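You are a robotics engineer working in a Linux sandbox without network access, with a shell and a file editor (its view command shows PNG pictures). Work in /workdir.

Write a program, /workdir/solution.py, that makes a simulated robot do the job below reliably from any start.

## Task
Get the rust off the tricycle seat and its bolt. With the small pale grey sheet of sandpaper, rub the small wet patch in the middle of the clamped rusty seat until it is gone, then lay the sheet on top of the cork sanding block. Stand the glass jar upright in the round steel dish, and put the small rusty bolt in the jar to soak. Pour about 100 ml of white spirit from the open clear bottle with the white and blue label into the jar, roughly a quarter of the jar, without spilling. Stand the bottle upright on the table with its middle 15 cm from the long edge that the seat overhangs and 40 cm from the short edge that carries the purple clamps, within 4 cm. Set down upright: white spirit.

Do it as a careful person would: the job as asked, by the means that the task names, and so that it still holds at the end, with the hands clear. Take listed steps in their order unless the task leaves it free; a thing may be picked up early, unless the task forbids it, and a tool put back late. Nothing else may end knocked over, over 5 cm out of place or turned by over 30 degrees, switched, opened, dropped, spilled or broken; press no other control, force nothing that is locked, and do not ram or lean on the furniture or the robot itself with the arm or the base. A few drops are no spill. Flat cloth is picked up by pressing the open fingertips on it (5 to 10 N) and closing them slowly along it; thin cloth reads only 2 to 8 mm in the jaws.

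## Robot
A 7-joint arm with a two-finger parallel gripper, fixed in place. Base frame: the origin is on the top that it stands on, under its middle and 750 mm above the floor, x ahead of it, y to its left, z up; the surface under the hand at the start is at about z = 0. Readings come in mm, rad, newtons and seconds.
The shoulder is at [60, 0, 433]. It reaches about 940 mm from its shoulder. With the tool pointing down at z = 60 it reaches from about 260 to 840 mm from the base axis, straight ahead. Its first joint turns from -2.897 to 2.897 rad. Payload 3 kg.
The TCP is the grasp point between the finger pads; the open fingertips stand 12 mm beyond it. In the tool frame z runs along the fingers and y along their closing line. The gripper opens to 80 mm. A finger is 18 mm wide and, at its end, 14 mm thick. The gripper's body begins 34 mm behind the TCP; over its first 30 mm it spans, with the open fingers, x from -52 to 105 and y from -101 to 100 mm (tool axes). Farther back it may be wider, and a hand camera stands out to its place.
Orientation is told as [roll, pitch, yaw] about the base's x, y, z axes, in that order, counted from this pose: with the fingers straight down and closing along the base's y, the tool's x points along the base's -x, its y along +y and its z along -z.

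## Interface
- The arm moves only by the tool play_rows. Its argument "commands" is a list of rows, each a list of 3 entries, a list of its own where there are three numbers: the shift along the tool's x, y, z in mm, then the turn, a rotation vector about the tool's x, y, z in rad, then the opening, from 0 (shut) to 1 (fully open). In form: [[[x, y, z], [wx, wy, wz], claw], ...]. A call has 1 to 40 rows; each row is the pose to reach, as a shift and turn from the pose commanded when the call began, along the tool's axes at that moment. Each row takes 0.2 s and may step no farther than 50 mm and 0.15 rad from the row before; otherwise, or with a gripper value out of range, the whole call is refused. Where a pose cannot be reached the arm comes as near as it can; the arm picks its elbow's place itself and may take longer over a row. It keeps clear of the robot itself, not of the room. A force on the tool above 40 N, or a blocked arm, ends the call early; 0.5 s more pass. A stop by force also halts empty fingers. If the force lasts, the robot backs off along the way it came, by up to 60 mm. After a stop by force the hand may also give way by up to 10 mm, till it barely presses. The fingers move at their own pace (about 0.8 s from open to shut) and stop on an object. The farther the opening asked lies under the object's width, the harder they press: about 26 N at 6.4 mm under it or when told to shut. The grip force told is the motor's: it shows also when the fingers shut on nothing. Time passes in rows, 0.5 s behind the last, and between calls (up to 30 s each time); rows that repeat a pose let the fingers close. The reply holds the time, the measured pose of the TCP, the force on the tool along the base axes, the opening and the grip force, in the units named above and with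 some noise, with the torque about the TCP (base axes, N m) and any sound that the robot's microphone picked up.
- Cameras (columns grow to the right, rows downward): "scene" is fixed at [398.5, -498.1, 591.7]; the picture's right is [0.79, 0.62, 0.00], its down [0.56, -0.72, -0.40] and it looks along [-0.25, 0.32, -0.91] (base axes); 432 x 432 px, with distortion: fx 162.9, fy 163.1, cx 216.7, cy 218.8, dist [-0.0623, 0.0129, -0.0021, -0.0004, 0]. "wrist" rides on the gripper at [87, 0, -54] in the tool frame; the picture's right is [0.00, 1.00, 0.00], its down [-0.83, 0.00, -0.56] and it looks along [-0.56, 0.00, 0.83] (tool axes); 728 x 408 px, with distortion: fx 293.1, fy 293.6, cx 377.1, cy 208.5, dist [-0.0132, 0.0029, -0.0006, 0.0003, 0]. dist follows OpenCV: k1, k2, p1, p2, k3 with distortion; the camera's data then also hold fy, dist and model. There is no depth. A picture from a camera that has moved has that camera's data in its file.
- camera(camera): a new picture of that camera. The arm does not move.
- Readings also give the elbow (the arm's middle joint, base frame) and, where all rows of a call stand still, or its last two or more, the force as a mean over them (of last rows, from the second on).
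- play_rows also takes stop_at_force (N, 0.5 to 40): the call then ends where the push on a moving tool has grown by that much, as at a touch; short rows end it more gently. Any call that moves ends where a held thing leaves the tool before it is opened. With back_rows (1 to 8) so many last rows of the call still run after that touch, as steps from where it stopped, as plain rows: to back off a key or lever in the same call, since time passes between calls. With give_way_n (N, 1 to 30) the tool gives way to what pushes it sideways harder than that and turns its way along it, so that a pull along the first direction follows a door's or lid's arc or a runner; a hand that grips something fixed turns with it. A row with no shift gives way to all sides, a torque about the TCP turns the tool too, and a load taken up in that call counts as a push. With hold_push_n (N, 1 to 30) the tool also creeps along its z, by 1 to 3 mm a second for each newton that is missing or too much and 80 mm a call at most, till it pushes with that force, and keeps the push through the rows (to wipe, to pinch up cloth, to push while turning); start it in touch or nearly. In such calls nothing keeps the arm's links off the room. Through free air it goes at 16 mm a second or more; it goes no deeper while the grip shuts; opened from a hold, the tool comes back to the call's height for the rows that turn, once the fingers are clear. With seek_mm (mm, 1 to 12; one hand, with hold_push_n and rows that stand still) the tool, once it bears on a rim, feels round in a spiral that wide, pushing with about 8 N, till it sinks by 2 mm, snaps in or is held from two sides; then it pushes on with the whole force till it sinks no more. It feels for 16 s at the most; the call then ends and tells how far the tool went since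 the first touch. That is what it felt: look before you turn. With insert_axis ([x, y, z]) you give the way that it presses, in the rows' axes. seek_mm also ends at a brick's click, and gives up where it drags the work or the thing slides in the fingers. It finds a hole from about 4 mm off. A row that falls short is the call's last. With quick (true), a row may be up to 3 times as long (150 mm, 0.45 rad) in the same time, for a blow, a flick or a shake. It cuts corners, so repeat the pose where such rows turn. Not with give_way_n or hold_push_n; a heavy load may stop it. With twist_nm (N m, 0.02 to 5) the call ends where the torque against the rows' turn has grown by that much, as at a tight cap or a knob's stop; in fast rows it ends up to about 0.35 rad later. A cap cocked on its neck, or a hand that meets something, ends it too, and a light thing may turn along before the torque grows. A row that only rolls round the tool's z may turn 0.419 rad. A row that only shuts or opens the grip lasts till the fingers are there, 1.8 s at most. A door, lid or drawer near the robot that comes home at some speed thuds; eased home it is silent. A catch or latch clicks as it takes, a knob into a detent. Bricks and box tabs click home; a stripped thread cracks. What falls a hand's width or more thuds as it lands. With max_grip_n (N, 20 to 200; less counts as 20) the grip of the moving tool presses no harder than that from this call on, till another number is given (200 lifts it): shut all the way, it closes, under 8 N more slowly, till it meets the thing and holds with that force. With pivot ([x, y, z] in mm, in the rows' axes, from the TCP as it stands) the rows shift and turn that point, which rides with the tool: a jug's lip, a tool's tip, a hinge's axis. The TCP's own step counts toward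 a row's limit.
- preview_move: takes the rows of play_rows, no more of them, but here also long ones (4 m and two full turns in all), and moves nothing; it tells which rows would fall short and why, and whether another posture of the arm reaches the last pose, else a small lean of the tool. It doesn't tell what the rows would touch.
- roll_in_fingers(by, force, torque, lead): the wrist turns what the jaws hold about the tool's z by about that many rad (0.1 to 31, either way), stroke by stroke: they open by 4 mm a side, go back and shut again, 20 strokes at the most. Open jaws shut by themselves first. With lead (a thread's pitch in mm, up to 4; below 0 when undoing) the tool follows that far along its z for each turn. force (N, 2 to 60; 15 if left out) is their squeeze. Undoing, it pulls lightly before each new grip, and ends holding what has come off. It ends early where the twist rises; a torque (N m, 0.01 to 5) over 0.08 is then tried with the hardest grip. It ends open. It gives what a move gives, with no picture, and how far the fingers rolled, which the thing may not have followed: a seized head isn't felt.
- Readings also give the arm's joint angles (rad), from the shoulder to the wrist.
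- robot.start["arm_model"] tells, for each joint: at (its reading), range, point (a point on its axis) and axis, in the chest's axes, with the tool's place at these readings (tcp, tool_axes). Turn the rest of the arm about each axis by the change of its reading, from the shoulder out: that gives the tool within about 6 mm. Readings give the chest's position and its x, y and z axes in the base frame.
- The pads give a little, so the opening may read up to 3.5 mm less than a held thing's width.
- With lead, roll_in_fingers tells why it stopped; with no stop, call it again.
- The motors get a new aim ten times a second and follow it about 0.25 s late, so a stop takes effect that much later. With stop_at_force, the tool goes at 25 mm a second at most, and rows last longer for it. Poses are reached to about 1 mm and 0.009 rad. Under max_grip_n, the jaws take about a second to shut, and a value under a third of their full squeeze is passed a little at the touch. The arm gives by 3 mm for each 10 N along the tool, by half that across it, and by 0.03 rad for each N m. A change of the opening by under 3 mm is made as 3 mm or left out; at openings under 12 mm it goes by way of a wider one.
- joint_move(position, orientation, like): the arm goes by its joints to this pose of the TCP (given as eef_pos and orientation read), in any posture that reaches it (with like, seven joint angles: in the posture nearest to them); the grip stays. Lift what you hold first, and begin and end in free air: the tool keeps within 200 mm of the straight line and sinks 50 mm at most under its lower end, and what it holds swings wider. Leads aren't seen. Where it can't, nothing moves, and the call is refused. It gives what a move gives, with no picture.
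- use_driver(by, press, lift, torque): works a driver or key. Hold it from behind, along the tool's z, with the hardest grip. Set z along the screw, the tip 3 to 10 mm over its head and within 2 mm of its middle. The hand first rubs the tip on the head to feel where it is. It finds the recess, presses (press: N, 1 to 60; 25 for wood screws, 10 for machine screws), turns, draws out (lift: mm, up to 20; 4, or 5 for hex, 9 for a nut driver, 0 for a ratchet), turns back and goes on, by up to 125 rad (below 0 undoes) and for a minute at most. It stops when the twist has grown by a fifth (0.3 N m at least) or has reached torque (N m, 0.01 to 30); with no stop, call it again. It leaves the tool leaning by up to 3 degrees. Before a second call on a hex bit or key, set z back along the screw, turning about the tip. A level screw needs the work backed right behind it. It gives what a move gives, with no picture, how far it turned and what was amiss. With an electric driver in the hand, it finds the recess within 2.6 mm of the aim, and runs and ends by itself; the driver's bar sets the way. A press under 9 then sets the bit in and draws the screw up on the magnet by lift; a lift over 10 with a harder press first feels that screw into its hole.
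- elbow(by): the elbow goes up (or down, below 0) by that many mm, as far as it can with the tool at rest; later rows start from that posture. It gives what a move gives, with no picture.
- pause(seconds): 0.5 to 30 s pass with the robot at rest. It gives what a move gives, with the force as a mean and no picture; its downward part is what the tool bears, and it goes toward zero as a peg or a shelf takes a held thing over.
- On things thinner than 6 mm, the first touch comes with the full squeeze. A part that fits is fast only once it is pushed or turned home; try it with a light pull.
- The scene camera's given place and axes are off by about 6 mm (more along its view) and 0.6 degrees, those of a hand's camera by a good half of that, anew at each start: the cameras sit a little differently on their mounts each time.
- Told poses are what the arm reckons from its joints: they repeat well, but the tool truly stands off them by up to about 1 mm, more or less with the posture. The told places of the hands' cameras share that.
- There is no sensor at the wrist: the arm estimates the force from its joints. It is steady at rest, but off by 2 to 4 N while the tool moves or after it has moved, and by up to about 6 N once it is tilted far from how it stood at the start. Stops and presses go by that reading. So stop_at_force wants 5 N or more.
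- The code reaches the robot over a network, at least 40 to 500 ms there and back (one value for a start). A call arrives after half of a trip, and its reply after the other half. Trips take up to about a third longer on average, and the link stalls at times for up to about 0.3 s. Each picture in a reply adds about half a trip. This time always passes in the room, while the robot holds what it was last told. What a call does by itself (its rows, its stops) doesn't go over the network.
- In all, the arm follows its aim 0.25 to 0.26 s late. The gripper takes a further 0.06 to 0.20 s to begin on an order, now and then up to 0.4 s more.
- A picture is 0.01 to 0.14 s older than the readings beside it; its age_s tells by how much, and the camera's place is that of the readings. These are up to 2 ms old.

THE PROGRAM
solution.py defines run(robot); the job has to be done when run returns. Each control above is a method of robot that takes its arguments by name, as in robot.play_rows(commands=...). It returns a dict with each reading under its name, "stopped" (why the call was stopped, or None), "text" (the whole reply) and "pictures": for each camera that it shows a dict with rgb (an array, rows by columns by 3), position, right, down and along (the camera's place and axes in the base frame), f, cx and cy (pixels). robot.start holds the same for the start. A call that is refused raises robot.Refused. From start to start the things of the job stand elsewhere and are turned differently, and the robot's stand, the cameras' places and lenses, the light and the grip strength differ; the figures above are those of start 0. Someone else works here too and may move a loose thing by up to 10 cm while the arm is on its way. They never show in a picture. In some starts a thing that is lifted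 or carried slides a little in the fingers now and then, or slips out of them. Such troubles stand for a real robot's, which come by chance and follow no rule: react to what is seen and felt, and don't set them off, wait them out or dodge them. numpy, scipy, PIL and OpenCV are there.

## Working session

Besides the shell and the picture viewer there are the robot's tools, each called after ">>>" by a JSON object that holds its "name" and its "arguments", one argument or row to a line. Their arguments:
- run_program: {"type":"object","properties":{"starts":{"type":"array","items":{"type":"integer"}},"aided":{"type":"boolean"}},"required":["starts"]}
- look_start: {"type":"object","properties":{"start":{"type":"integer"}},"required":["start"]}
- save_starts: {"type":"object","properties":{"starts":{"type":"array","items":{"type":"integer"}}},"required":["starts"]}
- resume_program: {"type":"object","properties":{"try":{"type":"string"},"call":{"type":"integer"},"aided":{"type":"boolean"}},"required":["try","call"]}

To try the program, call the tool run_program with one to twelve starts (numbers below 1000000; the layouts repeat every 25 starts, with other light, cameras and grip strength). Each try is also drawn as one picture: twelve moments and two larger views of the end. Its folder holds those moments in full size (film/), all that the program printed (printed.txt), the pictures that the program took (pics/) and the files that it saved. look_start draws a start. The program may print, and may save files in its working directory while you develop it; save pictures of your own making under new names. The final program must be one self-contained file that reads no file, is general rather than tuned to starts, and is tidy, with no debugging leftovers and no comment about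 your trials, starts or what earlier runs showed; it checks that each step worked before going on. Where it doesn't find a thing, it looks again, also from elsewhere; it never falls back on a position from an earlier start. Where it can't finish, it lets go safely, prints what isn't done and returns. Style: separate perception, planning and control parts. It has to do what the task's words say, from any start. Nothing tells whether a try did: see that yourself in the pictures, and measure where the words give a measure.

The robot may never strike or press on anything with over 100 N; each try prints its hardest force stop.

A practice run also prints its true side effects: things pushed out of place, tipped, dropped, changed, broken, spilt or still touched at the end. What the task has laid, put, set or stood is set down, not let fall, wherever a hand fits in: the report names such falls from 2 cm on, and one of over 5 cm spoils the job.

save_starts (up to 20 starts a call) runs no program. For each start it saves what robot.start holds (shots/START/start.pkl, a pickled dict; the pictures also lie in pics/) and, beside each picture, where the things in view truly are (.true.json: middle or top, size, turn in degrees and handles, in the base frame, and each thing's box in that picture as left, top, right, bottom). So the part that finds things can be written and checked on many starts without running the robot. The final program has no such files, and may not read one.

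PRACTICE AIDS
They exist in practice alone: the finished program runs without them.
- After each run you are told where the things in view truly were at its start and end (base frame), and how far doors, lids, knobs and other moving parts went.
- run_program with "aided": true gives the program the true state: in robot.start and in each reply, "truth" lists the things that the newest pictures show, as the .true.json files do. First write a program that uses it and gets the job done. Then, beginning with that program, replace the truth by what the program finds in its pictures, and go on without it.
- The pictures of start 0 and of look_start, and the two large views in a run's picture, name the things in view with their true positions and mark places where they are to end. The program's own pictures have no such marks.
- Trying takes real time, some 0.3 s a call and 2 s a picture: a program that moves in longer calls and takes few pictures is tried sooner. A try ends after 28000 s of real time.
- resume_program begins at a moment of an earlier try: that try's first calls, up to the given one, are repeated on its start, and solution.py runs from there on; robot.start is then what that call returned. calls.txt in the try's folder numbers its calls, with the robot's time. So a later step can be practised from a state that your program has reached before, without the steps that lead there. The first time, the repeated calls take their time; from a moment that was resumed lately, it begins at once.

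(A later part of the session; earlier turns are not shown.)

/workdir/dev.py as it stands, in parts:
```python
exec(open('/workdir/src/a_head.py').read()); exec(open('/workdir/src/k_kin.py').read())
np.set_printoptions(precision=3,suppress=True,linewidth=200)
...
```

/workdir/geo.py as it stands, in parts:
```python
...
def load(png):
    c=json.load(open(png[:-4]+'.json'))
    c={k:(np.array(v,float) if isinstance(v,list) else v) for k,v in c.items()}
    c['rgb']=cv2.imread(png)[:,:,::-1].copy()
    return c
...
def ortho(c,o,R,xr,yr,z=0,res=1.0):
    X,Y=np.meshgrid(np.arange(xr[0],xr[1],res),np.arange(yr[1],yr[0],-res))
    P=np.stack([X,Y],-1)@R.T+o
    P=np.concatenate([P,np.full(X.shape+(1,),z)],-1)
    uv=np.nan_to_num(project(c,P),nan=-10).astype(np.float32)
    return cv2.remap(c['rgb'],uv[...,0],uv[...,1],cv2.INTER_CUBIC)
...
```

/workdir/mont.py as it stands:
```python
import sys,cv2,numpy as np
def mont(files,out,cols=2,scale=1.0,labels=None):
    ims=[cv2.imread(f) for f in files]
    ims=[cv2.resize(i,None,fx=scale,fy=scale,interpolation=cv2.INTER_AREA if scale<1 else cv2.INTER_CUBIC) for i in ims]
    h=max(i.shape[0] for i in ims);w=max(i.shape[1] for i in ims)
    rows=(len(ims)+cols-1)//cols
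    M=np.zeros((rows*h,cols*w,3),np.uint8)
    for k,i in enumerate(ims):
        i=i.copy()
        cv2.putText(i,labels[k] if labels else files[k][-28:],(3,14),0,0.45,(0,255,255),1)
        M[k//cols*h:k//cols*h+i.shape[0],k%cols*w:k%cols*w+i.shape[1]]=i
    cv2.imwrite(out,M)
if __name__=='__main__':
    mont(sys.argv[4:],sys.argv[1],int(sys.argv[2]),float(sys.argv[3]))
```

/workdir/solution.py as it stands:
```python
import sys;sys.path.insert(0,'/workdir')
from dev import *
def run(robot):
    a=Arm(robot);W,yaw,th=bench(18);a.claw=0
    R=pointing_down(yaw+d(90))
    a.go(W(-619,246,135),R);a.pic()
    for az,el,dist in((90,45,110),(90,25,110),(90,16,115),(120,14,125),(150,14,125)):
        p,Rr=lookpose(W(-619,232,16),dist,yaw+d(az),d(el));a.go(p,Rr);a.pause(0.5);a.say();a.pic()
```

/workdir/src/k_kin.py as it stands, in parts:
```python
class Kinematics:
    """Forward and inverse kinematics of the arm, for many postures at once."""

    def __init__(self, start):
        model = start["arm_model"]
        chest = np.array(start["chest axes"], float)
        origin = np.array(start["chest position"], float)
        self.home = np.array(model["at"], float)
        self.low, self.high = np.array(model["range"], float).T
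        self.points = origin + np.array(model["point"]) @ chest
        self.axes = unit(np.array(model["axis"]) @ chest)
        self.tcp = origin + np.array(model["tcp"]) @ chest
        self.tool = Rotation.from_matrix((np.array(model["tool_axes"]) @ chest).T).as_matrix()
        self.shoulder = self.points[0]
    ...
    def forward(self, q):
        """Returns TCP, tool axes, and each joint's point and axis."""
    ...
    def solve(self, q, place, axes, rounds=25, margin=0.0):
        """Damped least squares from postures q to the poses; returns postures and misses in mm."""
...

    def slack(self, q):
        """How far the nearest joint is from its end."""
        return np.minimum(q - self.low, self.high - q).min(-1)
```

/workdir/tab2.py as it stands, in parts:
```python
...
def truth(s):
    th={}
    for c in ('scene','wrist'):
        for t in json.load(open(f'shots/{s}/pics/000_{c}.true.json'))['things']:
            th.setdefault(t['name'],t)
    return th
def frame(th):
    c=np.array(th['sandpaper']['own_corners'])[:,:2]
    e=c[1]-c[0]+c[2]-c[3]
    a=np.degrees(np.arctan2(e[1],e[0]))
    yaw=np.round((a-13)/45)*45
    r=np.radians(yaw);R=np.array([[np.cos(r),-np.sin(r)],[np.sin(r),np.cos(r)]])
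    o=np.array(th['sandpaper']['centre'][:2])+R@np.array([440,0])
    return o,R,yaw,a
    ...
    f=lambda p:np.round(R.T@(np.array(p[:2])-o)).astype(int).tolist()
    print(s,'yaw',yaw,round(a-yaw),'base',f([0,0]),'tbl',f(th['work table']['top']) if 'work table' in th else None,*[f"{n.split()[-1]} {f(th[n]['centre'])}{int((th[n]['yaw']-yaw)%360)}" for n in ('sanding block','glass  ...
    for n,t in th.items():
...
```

View /workdir/v/a.png

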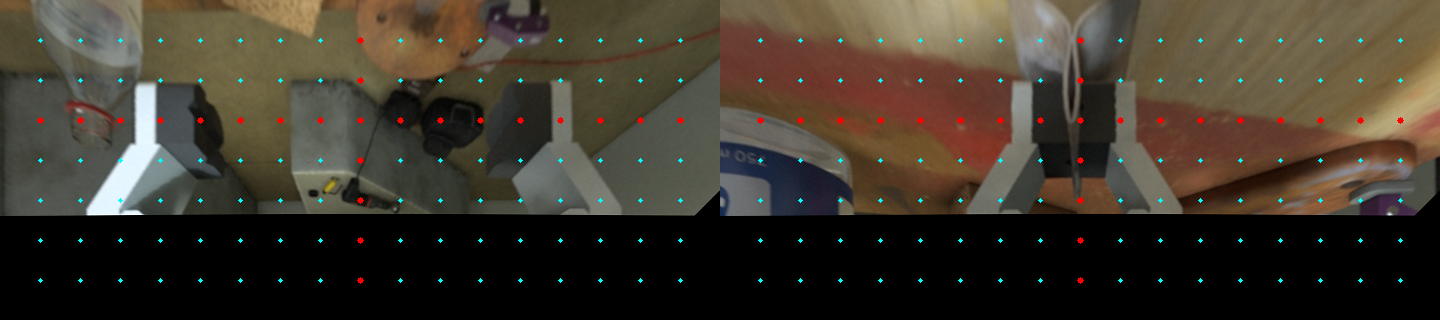

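```bash
cd /workdir
cat > src/a_head.py <<'E'
import itertools
from dataclasses import dataclass, field

import cv2
import numpy as np
from scipy import ndimage
from scipy.optimize import brentq, least_squares, minimize
from scipy.spatial.transform import Rotation

UP = np.array([0.0, 0.0, 1.0])
TOOL_DOWN = np.diag([-1.0, 1.0, -1.0])
DEG = np.pi / 180


class Trouble(Exception):
    """A step did not work."""


def unit(v):
    v = np.asarray(v, float)
    return v / np.linalg.norm(v, axis=-1, keepdims=True)


def rotvec(matrix):
    return Rotation.from_matrix(matrix).as_rotvec()


def heading(angle):
    return np.stack([np.cos(angle), np.sin(angle), np.zeros_like(angle)], -1)


def bearing(v):
    v = np.asarray(v, float)
    return np.arctan2(v[..., 1], v[..., 0])


def wrap(angle):
    return (angle + np.pi) % (2 * np.pi) - np.pi


def at_height(point, z):
    return np.array([point[0], point[1], z], float)


def apart(a, b):
    """Horizontal distance."""
    return float(np.hypot(a[0] - b[0], a[1] - b[1]))


def around(count):
    return np.arange(count) * 2 * np.pi / count


def pose(place, yaw, lean=0.0, roll=0.0):
    """A tool pose: the fingers lean from straight down toward yaw, and are rolled about themselves."""
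    return np.array([*place, yaw, lean, roll], float)


def axes_of(poses):
    angles = np.asarray(poses, float)[..., 3:]
    flat = angles.reshape(-1, 3) * [1, -1, 1] + [0, np.pi, 0]
    return Rotation.from_euler("ZYZ", flat).as_matrix().reshape(*angles.shape, 3)


def shifted(tool_pose, shift):
    return tool_pose + np.r_[shift, 0, 0, 0]


def raised(tool_pose, height):
    return shifted(tool_pose, UP * height)
E
cat > src/p_plan.py <<'E'
@dataclass
class Post:
    """An upright cylinder to keep clear of."""
    place: np.ndarray
    radius: float
    top: float

    def distance(self, points):
        side = np.linalg.norm(points[..., :2] - self.place[:2], axis=-1) - self.radius
        over = points[..., 2] - self.top
        outside = np.hypot(np.maximum(side, 0), np.maximum(over, 0))
        return outside + np.minimum(np.maximum(side, over), 0)


@dataclass
class Stage:
    """Alternative routes for one piece of work, with what is carried and what is in the way."""
    routes: np.ndarray
    posts: list
    costs: np.ndarray = 0.0
    load: np.ndarray = field(default_factory=lambda: np.zeros((0, 4)))
    heights: tuple = (0.0, 200.0, 340.0)
    margin: float = 25.0


@dataclass
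class Plan:
    index: int
    route: np.ndarray
    transit: np.ndarray
    posture: np.ndarray
    mark: float


def hand_spheres():
    """The gripper, its camera and the arm's last link, as (x, y, z, radius) in tool axes."""
    body = [(x * side, y, z, 0) for x, z in ((24, -34), (30, -70), (30, -105))
            for side in (-1, 1) for y in np.linspace(-101, 101, 9)]
    camera = [(x, y, z, 0) for x in (60, 110) for y in (-18, 18) for z in (-50, -85)]
    box = [(-52, y, z, 0) for y in (-20, 20) for z in (-50, -85)]
    link = [(0, 0, -130, 48), (0, 0, -170, 50), (0, -60, -132, 32), (0, 0, -225, 55)]
    return np.array(body + camera + box + link, float)


class Planner:
    """Chooses routes and postures that keep the arm in reach, off its joint ends and off the room."""

    HAND = hand_spheres()
    FINGERS = np.array([(0, y, z, 10.0) for y in (-1, 1) for z in (2, -22)])
    LEAST_CLEARANCE = 3.0
    BEAM = 8

    def __init__(self, kinematics):
        self.kin = kinematics
        self.clutter = None
        self.trunk = Post(kinematics.shoulder, 85.0, kinematics.shoulder[2] + 70)

    def clearance(self, posture, stage):
        tcp, tool, points, axes = posture
        spheres = np.vstack([self.HAND, stage.load])
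        centres = tcp[:, None] + spheres[:, :3] @ tool.transpose(0, 2, 1)
        least = (self.trunk.distance(centres) - spheres[:, 3]).min(1)
        wrist = points[:, 4, None] + np.array([-40.0, 0, 40.0])[:, None] * axes[:, 5, None]
        share = np.linspace(0, 0.8, 5)[:, None]
        forearm = points[:, 3, None] * (1 - share) + points[:, 4, None] * share
        centres = np.concatenate([centres, wrist, forearm], 1)
        radii = np.r_[spheres[:, 3], [55.0] * 3, [75.0] * 5]
        distance = np.min([centres[..., 2], *(post.distance(centres) for post in stage.posts)], 0)
        if self.clutter is not None:
            distance = np.minimum(distance, self.clutter.distance(centres))
        return np.minimum(least, (distance - radii).min(1))

    def rate(self, q, miss, stage):
        """A mark of up to 1 for each posture; below 0 it cannot be used."""
        posture = self.kin.forward(q)
        room = (self.clearance(posture, stage) - self.LEAST_CLEARANCE) / stage.margin
        axes = posture[3]
        bent = np.linalg.norm(np.cross(axes[:, 4], axes[:, 6]), axis=1)
        ease = np.minimum(self.kin.slack(q) / 0.3, 0.6 + bent)
        stretch = 0.2 + (q[:, 3] - 0.47) / 0.4
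        return np.where(miss < 3, np.minimum(np.minimum(room, 1), np.minimum(ease, stretch)), -9.0)

    def trace(self, q, routes, stage):
        """Follows the routes from postures q; returns the last postures and the lowest marks."""
        q, marks = q.copy(), np.ones(len(q))
        for leg in range(routes.shape[1] - 1):
            first, change = routes[:, leg], routes[:, leg + 1] - routes[:, leg]
            steps = np.ceil(np.maximum(np.linalg.norm(change[:, :3], axis=1) / 30,
                                       np.abs(change[:, 3:]).max(1) / 0.15))
            for step in range(1, int(steps.max()) + 1):
                live = np.flatnonzero((marks > 0) & (steps >= step))
                if len(live):
                    here = first[live] + change[live] * step / steps[live, None]
                    q[live], miss = self.kin.solve(q[live], here[:, :3], axes_of(here), 3)
                    marks[live] = np.minimum(marks[live], self.rate(q[live], miss, stage))
        return q, marks

    def swing(self, first, last, height, spin):
        """Waypoints from pose to pose: up to a height, round the shoulder, and down."""
        hub = self.kin.shoulder[:2]
        ends = np.array([first, last])
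        angles = bearing(ends[:, :2] - hub)
        ends[1, 3] += spin * 2 * np.pi - np.round(
            (ends[1, 3] - ends[0, 3] - angles[1] + angles[0]) / (2 * np.pi)) * 2 * np.pi
        way = np.linspace(ends[0], ends[1], 6)
        radii = np.linspace(*np.linalg.norm(ends[:, :2] - hub, axis=1), 6)
        way[:, :2] = hub + radii[:, None] * heading(np.linspace(*angles, 6))[:, :2]
        way[:, 2] = np.maximum(way[:, 2], height)
        return np.vstack([ends[0], way, ends[1]])

    def by_rows(self, plans, stage, spins):
        """All ways to go on from the ends of the plans through a route of the stage."""
        options = list(itertools.product(plans, range(len(stage.routes)), stage.heights, spins))
        transits = np.array([self.swing(plan.route[-1], stage.routes[index][0], height, spin)
                             for plan, index, height, spin in options])
        routes = np.array([stage.routes[index] for _, index, _, _ in options])
        routes[..., 3] += (transits[:, -1, 3] - routes[:, 0, 3])[:, None]
        q, marks = self.trace(np.array([option[0].posture for option in options]),
                              np.concatenate([transits, routes], 1), stage)
        change = np.diff(transits, axis=1)
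        effort = np.linalg.norm(change[..., :3], axis=2).sum(1) / 8000 + np.abs(change[..., 3:]).sum((1, 2)) / 50
        costs = np.broadcast_to(stage.costs, len(stage.routes))
        return [(before, Plan(index, routes[k], transits[k], q[k], marks[k] - costs[index] - effort[k]))
                for k, (before, index, _, _) in enumerate(options) if marks[k] > 0]
E
python - <<'E'
import cv2,glob
print(glob.glob('/workdir/runs/002*/pics/*.png')[:20])
E
python mont.py v/a.png 2 1.0 runs/002_start1/film/*[15].png 2>/dev/null; ls runs/002_start1/film
```

```text
['/workdir/runs/002_start1/pics/000_scene.png', '/workdir/runs/002_start1/pics/000_wrist.png']ls: cannot access 'runs/002_start1/film': No such file or directory
```

```bash
cd /workdir; ls runs/004_start3/film runs/005_start8/pics | head -50; python mont.py v/a.png 2 1.0 $(ls runs/004_start3/film/* | head -4) 
```

```text
runs/004_start3/film:
00_0s.png
01_6s.png
02_6s.png
03_12s.png
04_12s.png
05_19s.png
06_19s.png
07_25s.png
08_25s.png
09_30s.png
10_30s.png
11_31s.png

runs/005_start8/pics:
000_scene.json
000_scene.png
000_wrist.json
000_wrist.png
002_scene.json
002_scene.png
004_scene.json
004_scene.png
006_scene.json
006_scene.png
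008_scene.json
008_scene.png
010_scene.json
010_scene.png
014_wrist.json
014_wrist.png
016_wrist.json
016_wrist.png
021_wrist.json
021_wrist.png
024_wrist.json
024_wrist.png
```

View /workdir/v/a.png

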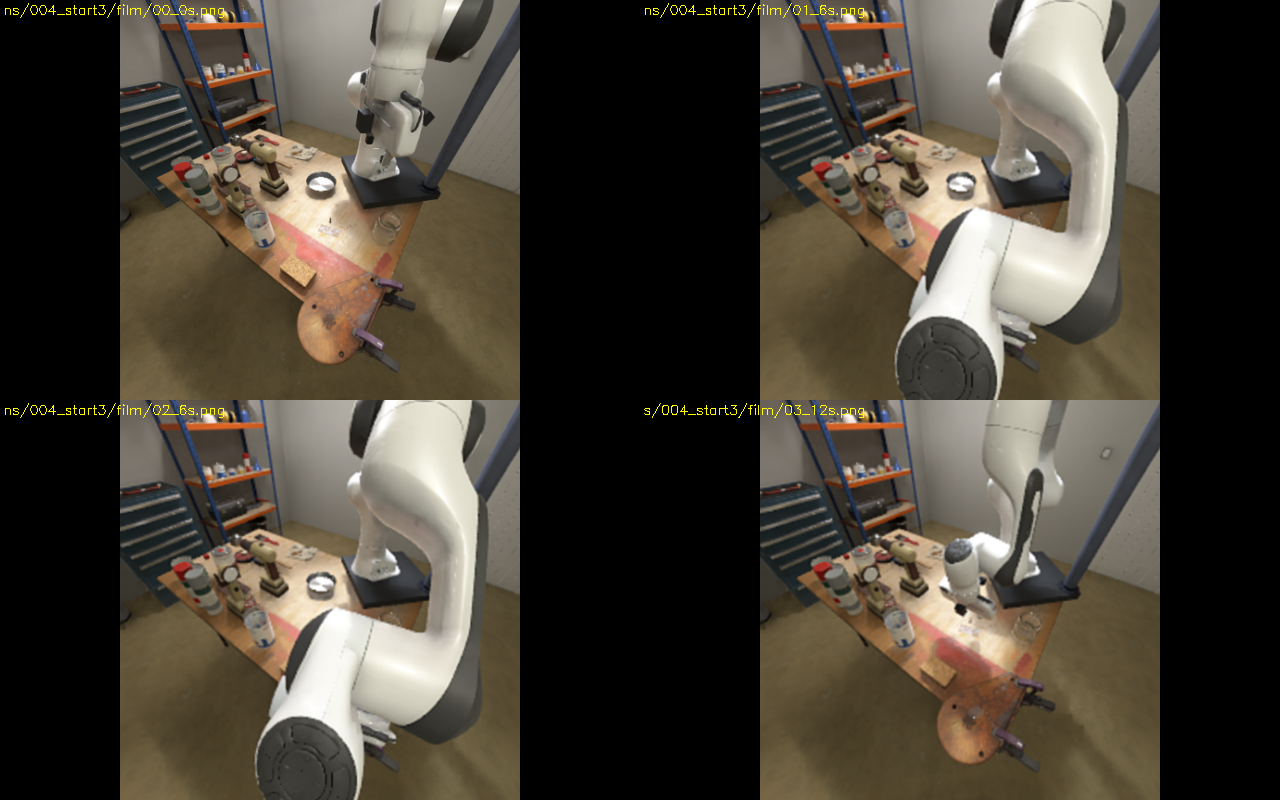

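```bash
cd /workdir; python - <<'E'
from geo import *
ims=[]
for s in (3,4,5,7,9,10,12,14,16,19):
    c=load(f'shots/{s}/pics/000_scene.png')
    im=ortho(c,np.zeros(2),np.eye(2),(-450,450),(-450,450),20,3)
    im=im.copy()
    for x in range(-400,401,100):
        for y in range(-400,401,100): cv2.circle(im,(int((x+450)/3),int((450-y)/3)),1 if x or y else 3,(255,255,0),-1)
    cv2.putText(im,f"{s} {np.round(c['position']).astype(int).tolist()}",(3,14),0,0.45,(0,255,255),1)
    ims.append(im)
cv2.imwrite('v/a.png',np.vstack([np.hstack(ims[:5]),np.hstack(ims[5:])])[:,:,::-1])
E
```

```text
(no output)
```

View /workdir/v/a.png

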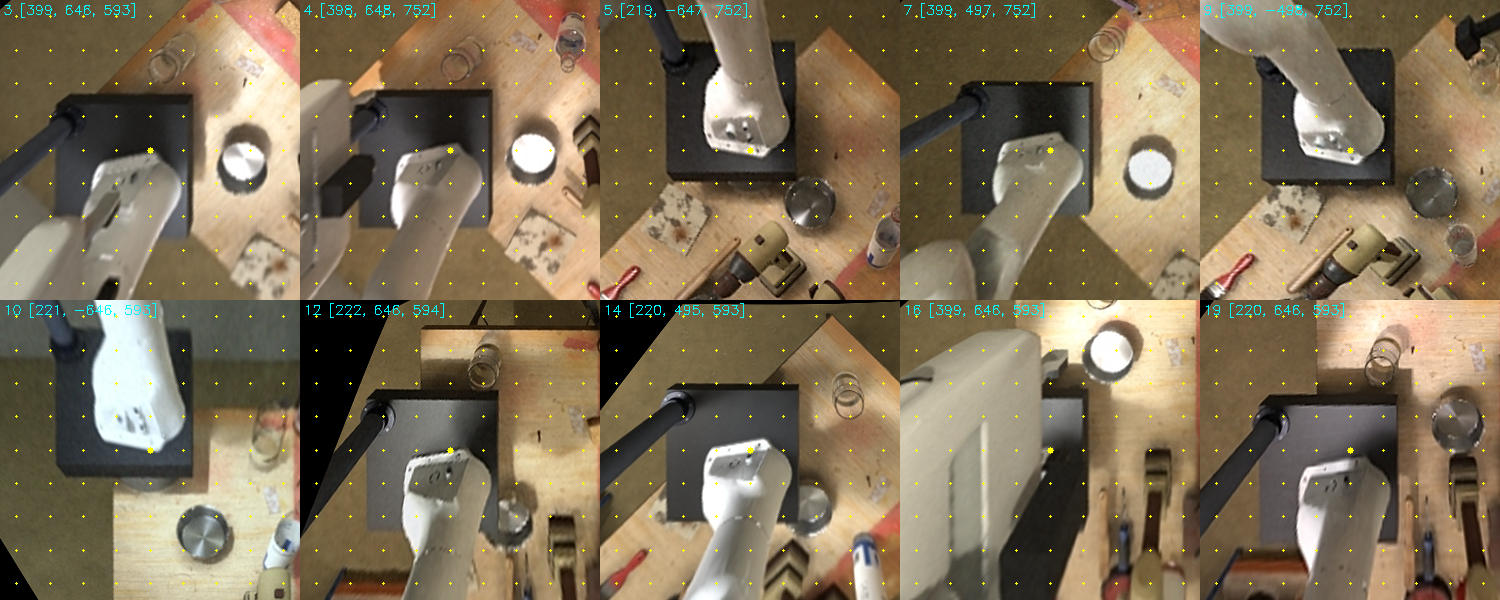

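```bash
cd /workdir; python - <<'E'
from geo import *
from tab2 import truth
ims=[]
for s in (3,5,9,10,12,14):
    c=load(f'shots/{s}/pics/000_scene.png')
    im=ortho(c,np.zeros(2),np.eye(2),(-300,450),(-375,375),100,1.5).copy()
    P=lambda x,y:(int((x+300)/1.5),int((375-y)/1.5))
    for x in range(-300,401,50):
        for y in range(-350,351,50): cv2.circle(im,P(x,y),1 if x or y else 3,(255,255,0),-1)
    th=truth(s)
    for n,r in (('steel parts dish',75),('glass jar',43)):
        if n in th: cv2.circle(im,P(*th[n]['centre'][:2]),int(r/1.5),(0,255,0),1)
    cv2.putText(im,f"{s}",(3,14),0,0.45,(0,255,255),1)
    ims.append(im)
cv2.imwrite('v/a.png',np.vstack([np.hstack(ims[:3]),np.hstack(ims[3:])])[:,:,::-1])
for s in range(25):
    th=truth(s);print(s,[np.round(th[n]['centre'][:2]).astype(int).tolist() if n in th else None for n in ('steel parts dish','glass jar','white spirit bottle')],end=' | ')
E
```

```text
0 [[156, -243], [332, 158], [367, -418]] | 1 [[249, -40], [370, 145], [478, -260]] | 2 [[132, 373], [148, 621], [472, 312]] | 3 [[275, -22], [81, 308], [542, 259]] | 4 [[249, -7], [59, 293], [368, 373]] | 5 [[182, -170], [512, 16], [386, -315]] | 6 [[336, -22], [214, 295], [583, 135]] | 7 [[298, -68], [180, 319], [573, 106]] | 8 [[211, 146], [163, 320], [358, 168]] | 9 [[245, -136], [395, 211], [339, -306]] | 10 [[169, -255], [354, 0], [386, -334]] | 11 [[231, -98], [418, 38], [393, -414]] | 12 [[168, -203], [107, 275], [498, -163]] | 13 [[268, 73], [444, 168], [499, -361]] | 14 [[165, -169], [281, 180], [339, -313]] | 15 [[319, 196], [153, 281], [540, 224]] | 16 [[190, 283], [193, 482], [579, 112]] | 17 [[146, -218], [357, -53], [333, -390]] | 18 [[187, 169], [267, 430], [533, 110]] | 19 [[312, 103], [106, 300], [510, 73]] | 20 [[190, -139], [377, 155], [413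, -437]] | 21 [[358, -168], [302, 101], [649, 147]] | 22 [[197, 250], [134, 421], [591, 72]] | 23 [[202, -137], [366, -18], [265, -322]] | 24 [[50, -349], [450, -92], [58, -534]] | 
```

View /workdir/v/a.png

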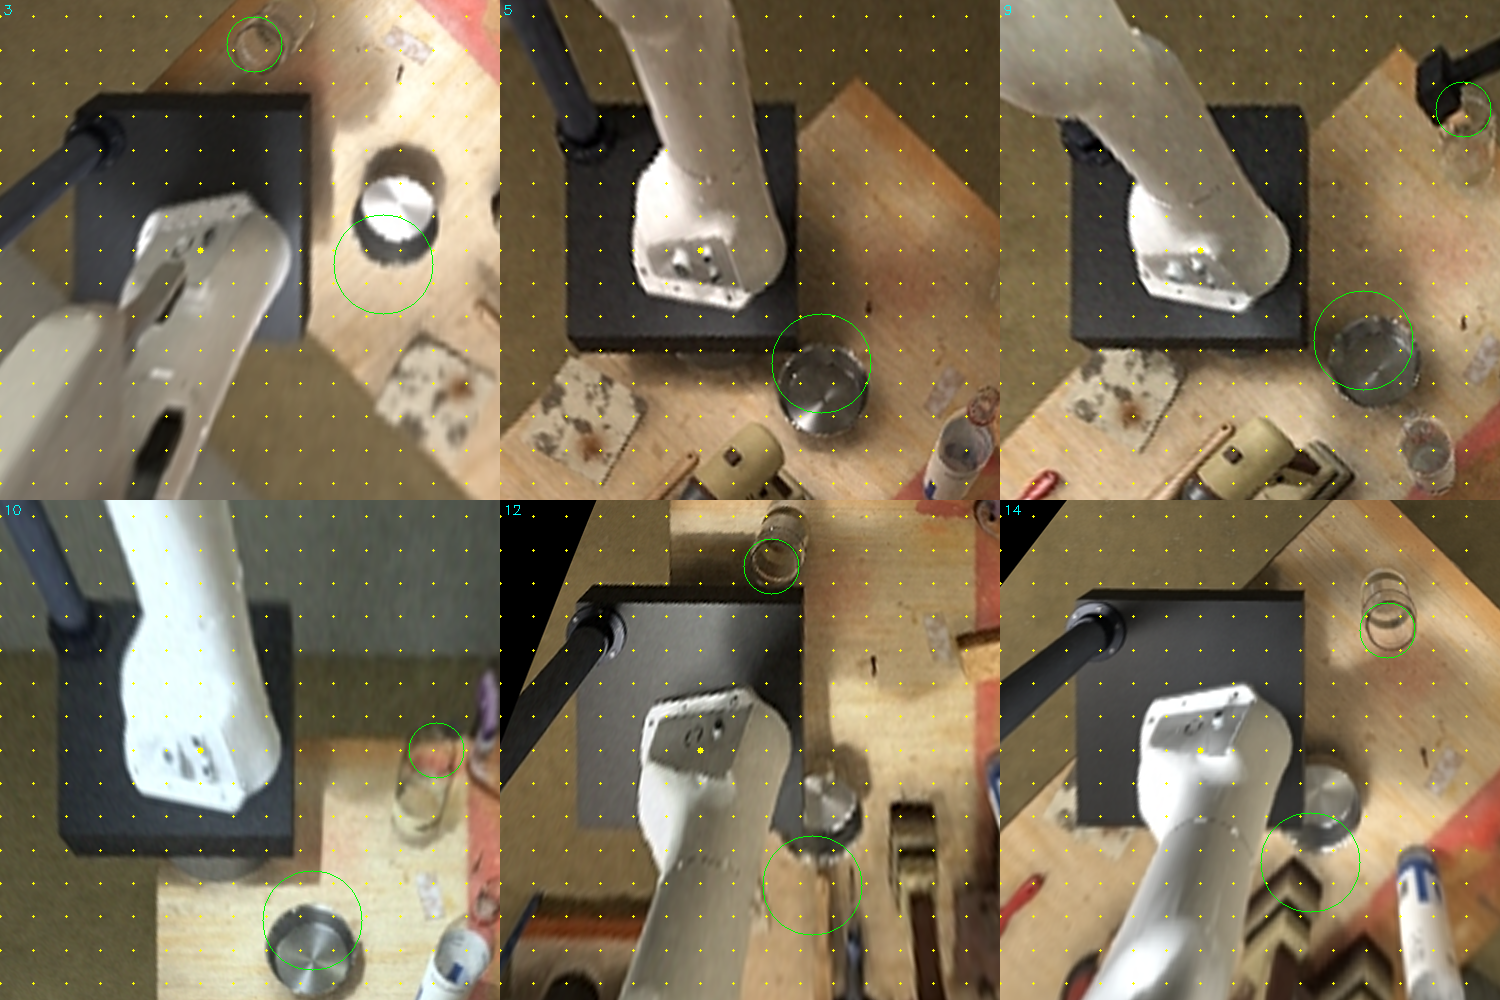

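```bash
cd /workdir
cat > src/p_plan.py <<'E'
@dataclass
class Solid:
    """An upright cylinder or rounded box to keep clear of."""
    place: np.ndarray
    radius: float
    top: float
    half: tuple = (0.0, 0.0)
    yaw: float = 0.0

    def distance(self, points):
        x, y = points[..., 0] - self.place[0], points[..., 1] - self.place[1]
        cos, sin = np.cos(self.yaw), np.sin(self.yaw)
        side = np.hypot(np.maximum(np.abs(x * cos + y * sin) - self.half[0], 0),
                        np.maximum(np.abs(y * cos - x * sin) - self.half[1], 0)) - self.radius
        over = points[..., 2] - self.top
        return np.hypot(np.maximum(side, 0), np.maximum(over, 0)) + np.minimum(np.maximum(side, over), 0)


STAND_PLATE = Solid(np.array([-22.0, 48.0]), 0.0, 100.0, (173.0, 171.0))
STAND_MAST = Solid(np.array([-160.0, 180.0]), 35.0, 2000.0)
ARM_TRUNK = Solid(np.array([60.0, 0.0]), 85.0, 500.0)


@dataclass
class Stage:
    """Alternative routes for one piece of work, with what is carried and what is in the way."""
    routes: np.ndarray
    solids: list
    costs: np.ndarray = 0.0
    load: np.ndarray = field(default_factory=lambda: np.zeros((0, 4)))
    heights: tuple = (0.0, 200.0, 340.0)
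    margin: float = 25.0


@dataclass
class Plan:
    """A chosen route and the way to it: by the transit's waypoints, or by the joints to entry."""
    index: int
    route: np.ndarray
    posture: np.ndarray
    mark: float = 0.0
    transit: np.ndarray = None
    entry: np.ndarray = None
    before: "Plan" = None


def hand_spheres():
    """The gripper, its camera and the arm's last link, as (x, y, z, radius) in tool axes."""
    body = [(x * side, y, z, 0) for x, z in ((24, -34), (30, -70), (30, -105))
            for side in (-1, 1) for y in np.linspace(-101, 101, 9)]
    camera = [(x, y, z, 0) for x in (60, 110) for y in (-18, 18) for z in (-50, -85)]
    box = [(-52, y, z, 0) for y in (-20, 20) for z in (-50, -85)]
    link = [(0, 0, -130, 48), (0, 0, -170, 50), (0, -60, -132, 32), (0, 0, -225, 55)]
    return np.array(body + camera + box + link, float)


class Planner:
    """Chooses routes and postures that keep the arm in reach, off its joint ends and off the room."""

    HAND = hand_spheres()
    LEAST_CLEARANCE = 3.0
    JUMP_HEIGHT = 340.0
    BEAM = 10

    def __init__(self, kinematics):
        self.kin = kinematics
        self.clutter = None

    def clearance(self, q, stage):
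        tcp, tool, points, axes = self.kin.forward(q)
        spheres = np.vstack([self.HAND, stage.load])
        wrist = points[:, 4, None] + np.array([-40.0, 0, 40.0])[:, None] * axes[:, 5, None]
        share = np.linspace(0, 0.8, 5)[:, None]
        forearm = points[:, 3, None] * (1 - share) + points[:, 4, None] * share
        centres = np.concatenate([tcp[:, None] + spheres[:, :3] @ tool.transpose(0, 2, 1), wrist, forearm], 1)
        radii = np.r_[spheres[:, 3], [55.0] * 3, [75.0] * 5]
        distance = centres[..., 2].copy()
        for solid in [*stage.solids, STAND_PLATE, STAND_MAST] + [self.clutter] * (self.clutter is not None):
            distance = np.minimum(distance, solid.distance(centres))
        distance[:, :-5] = np.minimum(distance[:, :-5], ARM_TRUNK.distance(centres[:, :-5]))
        return (distance - radii).min(1)

    def rate(self, q, stage):
        """A mark of up to 1 for each posture; at 0 or below it cannot be used."""
        room = (self.clearance(q, stage) - self.LEAST_CLEARANCE) / stage.margin
        return np.minimum(np.minimum(room, self.kin.ease(q)), 1)

    def trace(self, q, routes, stage):
        """Follows the routes from postures q; returns the last postures and a mark for each route."""
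        q, least, total, count = q.copy(), np.ones(len(q)), np.ones(len(q)), np.ones(len(q))
        for leg in range(routes.shape[1] - 1):
            first, change = routes[:, leg], routes[:, leg + 1] - routes[:, leg]
            steps = np.ceil(np.maximum(np.linalg.norm(change[:, :3], axis=1) / 25,
                                       np.abs(change[:, 3:]).max(1) / 0.15))
            for step in range(1, int(steps.max()) + 1):
                live = np.flatnonzero((least > 0) & (steps >= step))
                if len(live):
                    here = first[live] + change[live] * step / steps[live, None]
                    q[live], miss = self.kin.solve(q[live], here[:, :3], axes_of(here), 3)
                    marks = np.where(miss < 3, self.rate(q[live], stage), -1)
                    least[live] = np.minimum(least[live], marks)
                    total[live] += marks
                    count[live] += 1
        return q, np.where(least > 0, least + 0.5 * total / count, -1)

    def swing(self, first, last, height, long_way):
        """Waypoints from pose to pose: up to a height, round the shoulder, and down."""
        hub = self.kin.shoulder[:2]
        ends = np.array([first, last])
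        angles = bearing(ends[:, :2] - hub)
        twist = wrap(ends[1, 3] - ends[0, 3] - angles[1] + angles[0])
        ends[1, 3] = ends[0, 3] + angles[1] - angles[0] + twist - long_way * np.copysign(2 * np.pi, twist)
        way = np.linspace(ends[0], ends[1], 6)
        radii = np.linspace(*np.linalg.norm(ends[:, :2] - hub, axis=1), 6)
        way[:, :2] = hub + radii[:, None] * heading(np.linspace(*angles, 6))[:, :2]
        way[:, 2] = np.maximum(way[:, 2], height)
        return np.vstack([ends[0], way, ends[1]])

    def by_rows(self, plans, stage):
        """All ways to go on from the end of one of the plans through a route of the stage."""
        options = []
        for plan, index, long_way in itertools.product(plans, range(len(stage.routes)), (0, 1)):
            first, last = plan.route[-1], stage.routes[index][0]
            for height in {max(height, min(first[2], last[2])) for height in stage.heights}:
                transit = self.swing(first, last, height, long_way)
                if abs(transit[-1, 3] - transit[0, 3]) < 1.7 * np.pi:
                    route = stage.routes[index] + (transit[-1] - last)
                    options.append(Plan(index, route, plan.posture, plan.mark, transit, before=plan))
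        q, marks = self.trace(np.array([plan.posture for plan in options]),
                              np.array([np.vstack([plan.transit, plan.route]) for plan in options]), stage)
        for plan, posture, mark in zip(options, q, marks):
            change = np.abs(np.diff(plan.transit, axis=0))
            plan.posture = posture
            plan.mark += mark - change[:, :3].sum() / 8000 - change[:, 3:].sum() / 60
        return [plan for plan, mark in zip(options, marks) if mark > 0]

    def by_joints(self, start, stage):
        """All ways to rise, change posture high above the bench, and go down through a route."""
        here = start.route[-1]
        rise = np.array([here, raised(here, max(self.JUMP_HEIGHT - here[2], 0))])
        (risen,), (mark,) = self.trace(start.posture[None], rise[None], stage)
        if mark <= 0:
            return []
        routes = np.concatenate([stage.routes[:, :1], stage.routes], 1)
        routes[:, 0, 2] = np.maximum(routes[:, 0, 2], self.JUMP_HEIGHT)
        indices, entries = self.kin.postures(routes[:, 0])
        if not len(indices):
            return []
        q, marks = self.trace(entries, routes[indices], stage)
        for share in np.linspace(0.1, 0.9, 9):
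            marks[self.clearance(risen + share * (entries - risen), stage) < 20] = -1
        effort = 0.25 + np.abs(entries - risen).sum(1) / 60
        return [Plan(index, routes[index], q[k], marks[k] - effort[k], rise, entries[k], start)
                for k, index in enumerate(indices) if marks[k] > 0]

    def choose(self, here, q, stages, may_jump):
        """The best plan for the first stage, of those from which the later stages can be done too."""
        start = Plan(-1, here[None], q)
        beam, best = [start], None
        for depth, stage in enumerate(stages):
            plans = self.by_rows(beam, stage)
            if may_jump and depth == 0:
                plans += self.by_joints(start, stage)
            if not plans:
                break
            costs = np.broadcast_to(stage.costs, len(stage.routes))
            for plan in plans:
                plan.mark -= costs[plan.index]
            beam = []
            for plan in sorted(plans, key=lambda plan: -plan.mark):
                if len(beam) < self.BEAM and all(np.abs(plan.posture - kept.posture).max() > 0.25 for kept in beam):
                    beam.append(plan)
            best = beam[0]
        if best is None:
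            raise Trouble("there is no clear way for the arm")
        while best.before is not start:
            best = best.before
        return best
E
python - <<'E'
s=open('/workdir/src/k_kin.py').read()
s=s[:s.index('    def slack')]+'''    def ease(self, q):
        """1 or more where no joint is near its end and the elbow is bent; 0 at a joint's end."""
        slack = np.minimum(q - self.low, self.high - q).min(-1)
        return np.minimum(slack / 0.3, 0.1 + (q[:, 3] - self.STRAIGHT_ELBOW) / 0.5)

    def postures(self, poses):
        """Several postures for each pose; returns the poses' indices and the postures."""
        seeds = np.array([(swing, 0.3, -swing, 1.9, twist, 1.2, roll) for swing in (-0.6, 0.0, 0.6)
                          for twist in (-1.6, 0.0, 1.6) for roll in (-2.3, 0.6)])
        indices = np.repeat(np.arange(len(poses)), len(seeds))
        q = np.tile(seeds, (len(poses), 1))
        q[:, 0] += bearing(poses[indices, :3] - self.shoulder)
        q, miss = self.solve(q, poses[indices, :3], axes_of(poses[indices]), 30, 0.25)
        kept = []
        for k in np.flatnonzero(miss < 1):
            if all(indices[j] != indices[k] or np.abs(q[j] - q[k]).max() > 0.3 for j in kept[-len(seeds):]):
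                kept.append(k)
        return indices[kept], q[kept]
'''
s=s.replace('''at once."""

    def __init__''','''at once."""

    STRAIGHT_ELBOW = 0.47

    def __init__''')
open('/workdir/src/k_kin.py','w').write(s)
E
cat > src/r_arm.py <<'E'
class Arm:
    """Drives the robot through poses and keeps its newest readings."""

    FULL_OPENING = 80.0

    def __init__(self, robot):
        self.robot = robot
        self.reading = robot.start
        self.angles = np.array([robot.start["orientation"][2], 0.0, 0.0])
        self.opening = self.FULL_OPENING

    @property
    def place(self):
        return np.array(self.reading["eef_pos"], float)

    @property
    def axes(self):
        return Rotation.from_euler("xyz", self.reading["orientation"]).as_matrix() @ TOOL_DOWN

    @property
    def pose(self):
        return np.r_[self.place, self.angles]

    @property
    def joints(self):
        return np.array(self.reading["joint angles"], float)

    @property
    def width(self):
        return self.reading["gripper_width"]

    def rows(self, poses, openings=None, **options):
        """One row for each pose. Returns why the call was stopped, or None."""
        poses = np.atleast_2d(poses)
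        openings = np.broadcast_to(self.opening if openings is None else openings, len(poses))
        place, axes = self.place, self.axes
        commands = [[(axes.T @ (row[:3] - place)).tolist(), rotvec(axes.T @ turned).tolist(),
                     float(opening / self.FULL_OPENING)]
                    for row, turned, opening in zip(poses, axes_of(poses), openings)]
        self.reading = self.robot.play_rows(commands=commands, **options)
        self.opening = openings[-1]
        passed = np.vstack([np.r_[place, self.angles], poses])[::-1]
        self.angles = passed[np.linalg.norm(rotvec(self.axes.T @ axes_of(passed)), axis=1).argmin(), 3:]
        return self.reading["stopped"]

    def follow(self, waypoints, step=40.0, turn=0.12, **options):
        """Goes through the waypoints by at most step mm and turn rad a row, starting and ending softly."""
        path = np.vstack([self.pose, waypoints])
        change = np.diff(path, axis=0)
        time = np.r_[0, np.cumsum(np.maximum(np.linalg.norm(change[:, :3], axis=1) / step,
                                             np.abs(change[:, 3:]).sum(1) / turn) + 1e-6)]
        count = int(np.ceil(time[-1])) + 1
        paces = np.r_[0.5, np.ones(count - 2), 0.5]
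        moments = np.cumsum(paces) / paces.sum() * time[-1]
        poses = np.array([np.interp(moments, time, column) for column in path.T]).T
        for part in np.array_split(poses, (count + 39) // 40):
            stopped = self.rows(part, **options)
            if stopped:
                return stopped
            if np.linalg.norm(self.place - part[-1, :3]) > 12 and "hold_push_n" not in options:
                return "the arm fell short"
        return None

    def move(self, *waypoints, **pace):
        stopped = self.follow(np.vstack(waypoints), **pace)
        if stopped:
            raise Trouble(f"a move was stopped: {stopped}")

    def jump(self, tool_pose, posture):
        orientation = Rotation.from_matrix(axes_of(tool_pose) @ TOOL_DOWN).as_euler("xyz")
        self.reading = self.robot.joint_move(position=tool_pose[:3].tolist(), orientation=orientation.tolist(),
                                             like=posture.tolist())
        self.angles = tool_pose[3:]

    def enter(self, plan, **pace):
        """Brings the tool to the first pose of the plan's route."""
        self.move(plan.transit, **pace)
        if plan.entry is not None:
            self.jump(plan.route[0], plan.entry)
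            plan.route = plan.route[1:]
            self.move(plan.route[0], **pace)

    def grip(self, opening):
        self.rows(self.pose, opening)

    def pause(self, seconds):
        self.reading = self.robot.pause(seconds=seconds)

    def picture(self):
        return self.robot.camera(camera="wrist")["pictures"]["wrist"]
E
cat > build.py <<'E'
import glob,sys
parts=[open(f).read().strip('\n') for f in sorted(glob.glob('/workdir/src/*.py'))]
open('/workdir/'+(sys.argv[1] if len(sys.argv)>1 else 'lib.py'),'w').write('\n\n\n'.join(parts)+'\n')
E
python build.py && python -c "import lib"
```

```text
(no output)
```

```bash
cd /workdir; python - <<'E'
s=open('/workdir/src/p_plan.py').read()
s=s.replace("        distance = centres[..., 2].copy()\n","        distance = centres[..., 2].copy()\n        distance[:, len(self.HAND):len(spheres)] = np.inf\n")
open('/workdir/src/p_plan.py','w').write(s)
E
cat > src/b_things.py <<'E'
TIP = 12.0
SHEET_SIZE = (85.0, 38.0)
BLOCK_SIZE = (110.0, 62.0, 30.0)
SEAT_TOP = 16.0
DISH_RADIUS, DISH_HEIGHT = 75.0, 42.0
JAR_RADIUS, JAR_NECK, JAR_HEIGHT = 43.0, 38.5, 100.0
BOLT_HEIGHT = 29.0
BOTTLE_RADIUS, BOTTLE_NECK, BOTTLE_HEIGHT = 38.0, 14.0, 243.0
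BOTTLE_PROFILE = np.array([(0, 38), (150, 38), (160, 36), (180, 28), (200, 17), (210, 14), (243, 14)], float)
E
cat > src/q_routes.py <<'E'
class BottleHold:
    """The bottle in a level grip round its body, with the camera on top."""

    DEPTH = 6.0
    LIP_SHORT_OF_MIDDLE = 12.0

    def __init__(self, height=100.0):
        self.height = height

    @property
    def spheres(self):
        levels = np.arange(30.0, BOTTLE_HEIGHT, 20.0)
        body = [(z - self.height, 0, self.DEPTH, np.interp(z, *BOTTLE_PROFILE.T)) for z in levels]
        foot = [(-self.height, BOTTLE_RADIUS * np.cos(a), self.DEPTH + BOTTLE_RADIUS * np.sin(a), 0) for a in around(12)]
        return np.array(body + foot)

    def upright(self, foot, yaw):
        return pose(foot - heading(yaw) * self.DEPTH + UP * self.height, yaw, np.pi / 2, np.pi)

    def tipped(self, jar, yaw, tilt, side, solids):
        """The pose with the lip over the jar's mouth, as low as the hand and the bottle can be."""
        angles = pose(np.zeros(3), yaw, np.pi / 2, np.pi + side * tilt)
        axes = axes_of(angles)
        lip = np.array([BOTTLE_HEIGHT - self.height, side * BOTTLE_NECK, self.DEPTH])
        place = at_height(jar, 0) - heading(yaw - side * np.pi / 2) * self.LIP_SHORT_OF_MIDDLE - axes @ lip
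        spheres = np.vstack([Planner.HAND, self.spheres])
        centres = place + spheres[:, :3] @ axes.T
        lift = (spheres[:, 3] - centres[:, 2]).max()
        for solid in solids:
            side_gap = solid.distance(centres * [1, 1, 0]) - 14
            reach = np.sqrt(np.maximum(spheres[:, 3] ** 2 - np.maximum(side_gap, 0) ** 2, 0))
            lift = np.max(solid.top + reach - centres[:, 2], where=side_gap < spheres[:, 3], initial=lift)
        return shifted(angles, place + UP * (lift + 16))
E
python build.py
cat > dev2.py <<'E'
import sys,os;sys.path.insert(0,'/workdir')
from lib import *
np.set_printoptions(precision=2,suppress=True,linewidth=200)
import pickle
def world(s):
    cwd=os.getcwd();os.chdir('/workdir')
    import tab2;th=tab2.truth(s%25);o,R,yaw,a=tab2.frame(th);os.chdir(cwd)
    yaw*=DEG;B=Rotation.from_rotvec(UP*yaw).as_matrix();o=at_height(o,0)
    W=lambda *p:o+B@np.array(p,float)
    g=lambda n:at_height(th[n]['centre'],0)
    things=dict(jar=Solid(g('glass jar'),43,100),dish=Solid(g('steel parts dish'),75,42),bottle=Solid(g('white spirit bottle'),38,243),
      block=Solid(g('sanding block'),0,30,(55,31),th['sanding block']['yaw']*DEG))
    if 'rusty bolt' in th: things['bolt']=Solid(g('rusty bolt'),6,29)
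    fixed=[Solid(W(-617,265,0),90,16),Solid(W(-720,90,0),0,58,(40,15),yaw),Solid(W(-720,250,0),0,58,(40,15),yaw),Solid(W(-25,-50,0),0,240,(100,45),yaw),Solid(W(-40,135,0),0,265,(100,45),yaw),Solid(W(100,100,0),0,250,(100,200),yaw)]
    return W,yaw,things,fixed
def say(a,tag=''):
    r=a.reading
    extra={k:v for k,v in r.items() if k not in ('stopped','text','clock','eef_pos','orientation','force','moment','gripper_width','grip_force','joint angles','elbow',"joints allow a turn about the tool's z of",'chest position','chest axes','truth','pictures','arm_model')}
    print(tag,'t',r['clock'],r['eef_pos'],'F',r['force'],'M',r['moment'],'w',r['gripper_width'],r['grip_force'],(r['stopped'] or '')[:60],{k:v for k,v in extra.items() if not k.startswith('stop')} or '')
def kin_of(s): return Kinematics(pickle.load(open(f'/workdir/shots/{s}/start.pkl','rb')))
def bottle_stages(things,fixed,goal,hold):
    others=lambda *n:[v for k,v in things.items() if k not in n]+fixed
    b=things['bottle'].place;jar=things['jar'].place
    g=[]
    for yaw in around(24):
        p=hold.upright(b,yaw);back=shifted(p,-heading(yaw)*70)
        g.append([raised(back,120),back,p,raised(p,15)])
    low=[s for s in others('bottle') if s.top<110]
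    opts=list(itertools.product(around(24),(1,-1)))
    pr=[]
    for yaw,side in opts:
        w=[hold.tipped(jar,yaw,t*DEG,side,low) for t in (0,20,40,55,70,85,100)];pr.append(w+w[-2::-1])
    pl=[]
    for yaw in around(24):
        p=hold.upright(goal,yaw);back=shifted(p,-heading(yaw)*70)
        pl.append([raised(p,20),p,back,raised(back,150)])
    return opts,[Stage(np.array(g),others('bottle')),Stage(np.array(pr),others('bottle'),load=hold.spheres,heights=(0,230),margin=12),Stage(np.array(pl),others('bottle'),load=hold.spheres,heights=(130,170,230))]
E
cat > t1.py <<'E'
from dev2 import *
import time
for s in range(25):
    try: W,yaw,things,fixed=world(s)
    except KeyError as e: print(s,'missing',e);continue
    st=pickle.load(open(f'shots/{s}/start.pkl','rb'));kin=Kinematics(st);P=Planner(kin)
    things['jar']=Solid(things['dish'].place,43,103);things.pop('bolt',0)
    hold=BottleHold();t=time.time()
    opts,stages=bottle_stages(things,fixed,W(-320,120,0),hold)
    here=pose(st['eef_pos'],st['orientation'][2]);q=np.array(st['joint angles']);out=[]
    try:
        for k in range(3):
            p=P.choose(here,q,stages[k:],k==0);here,q=p.route[-1],p.posture
            out.append(f"{p.index}:{p.mark:.2f} {np.round(q,1)}")
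    except Trouble as e: out.append(str(e))
    print(s,f"{time.time()-t:.0f}s",*out,flush=True)
E
timeout 570 python t1.py
```

```text
0 2s 13:1.32 [-0.4  1.2 -0.2  1.4 -0.8  1.8 -0.5] there is no clear way for the arm
1 2s 19:1.19 [-0.2  0.8  0.1  2.3 -2.   1.6 -0. ] there is no clear way for the arm
2 2s 20:1.30 [ 1.4  1.1 -0.4  1.7 -0.8  1.5 -0.5] there is no clear way for the arm
3 2s 0:1.16 [ 0.7  0.8  0.1  2.3 -2.4  1.6 -0. ] there is no clear way for the arm
4 2s 0:1.17 [ 1.2  0.8  0.1  2.3 -1.9  1.6 -0. ] there is no clear way for the arm
5 2s 18:1.12 [ 0.1  0.9 -0.4  2.4 -1.7  1.3  0.1] there is no clear way for the arm
6 2s 22:1.16 [ 1.   0.9 -0.4  2.2 -1.8  1.3 -0. ] there is no clear way for the arm
7 2s 20:1.28 [ 0.9  1.  -0.3  2.  -1.3  1.4 -0.3] there is no clear way for the arm
8 2s 18:1.24 [ 1.1  0.9 -0.2  2.  -0.6  1.7 -0.2] there is no clear way for the arm
9 2s 13:1.29 [ 0.3  1.3 -0.7  1.8 -0.2  1.6 -0.7] there is no clear way for the arm
10 2s 17:1.24 [ 2.2 -1.  -2.6  2.3 -2.   2.  -0.2] there is no clear way for the arm
11 2s 17:1.30 [-0.3  0.9 -0.2  2.1 -1.7  1.4 -0.1] there is no clear way for the arm
12 1s 16:1.24 [ 0.9  1.4 -0.8  1.8 -0.3  1.3 -0.8] there is no clear way for the arm
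13 2s 19:1.20 [ 0.   0.9 -0.4  2.2 -2.   1.3  0.1] there is no clear way for the arm
14 2s 15:1.30 [-0.3  0.9 -0.1  2.1 -1.1  1.6 -0.2] there is no clear way for the arm
15 2s 21:1.06 [ 0.8  0.9  0.1  2.  -1.5  1.6 -0.2] there is no clear way for the arm
16 2s 21:1.17 [ 1.   1.  -0.4  2.1 -1.5  1.3 -0.1] there is no clear way for the arm
17 2s 18:1.30 [-0.3  0.8 -0.2  2.4 -2.   1.5  0.1] there is no clear way for the arm
18 2s 19:1.27 [ 1.5  1.3 -0.8  1.9 -0.5  1.2 -0.6] there is no clear way for the arm
19 2s 16:1.12 [ 0.6  1.2 -0.2  1.4 -0.5  2.  -0.4] there is no clear way for the arm
20 2s 14:1.29 [-0.2  1.2 -0.4  1.4 -0.8  1.6 -0.6] there is no clear way for the arm
21 1s 20:1.17 [ 0.6  1.1  0.   1.6 -1.5  1.6 -0.4] there is no clear way for the arm
22 2s 20:1.29 [ 1.1  1.1 -0.6  2.  -1.1  1.1 -0.3] there is no clear way for the arm
23 2s 15:1.32 [ 0.3  1.  -0.6  2.3 -0.8  1.1 -0.3] there is no clear way for the arm
24 2s 11:0.92 [-1.   1.2 -0.3  1.5 -0.8  1.7 -0.6] there is no clear way for the arm
```

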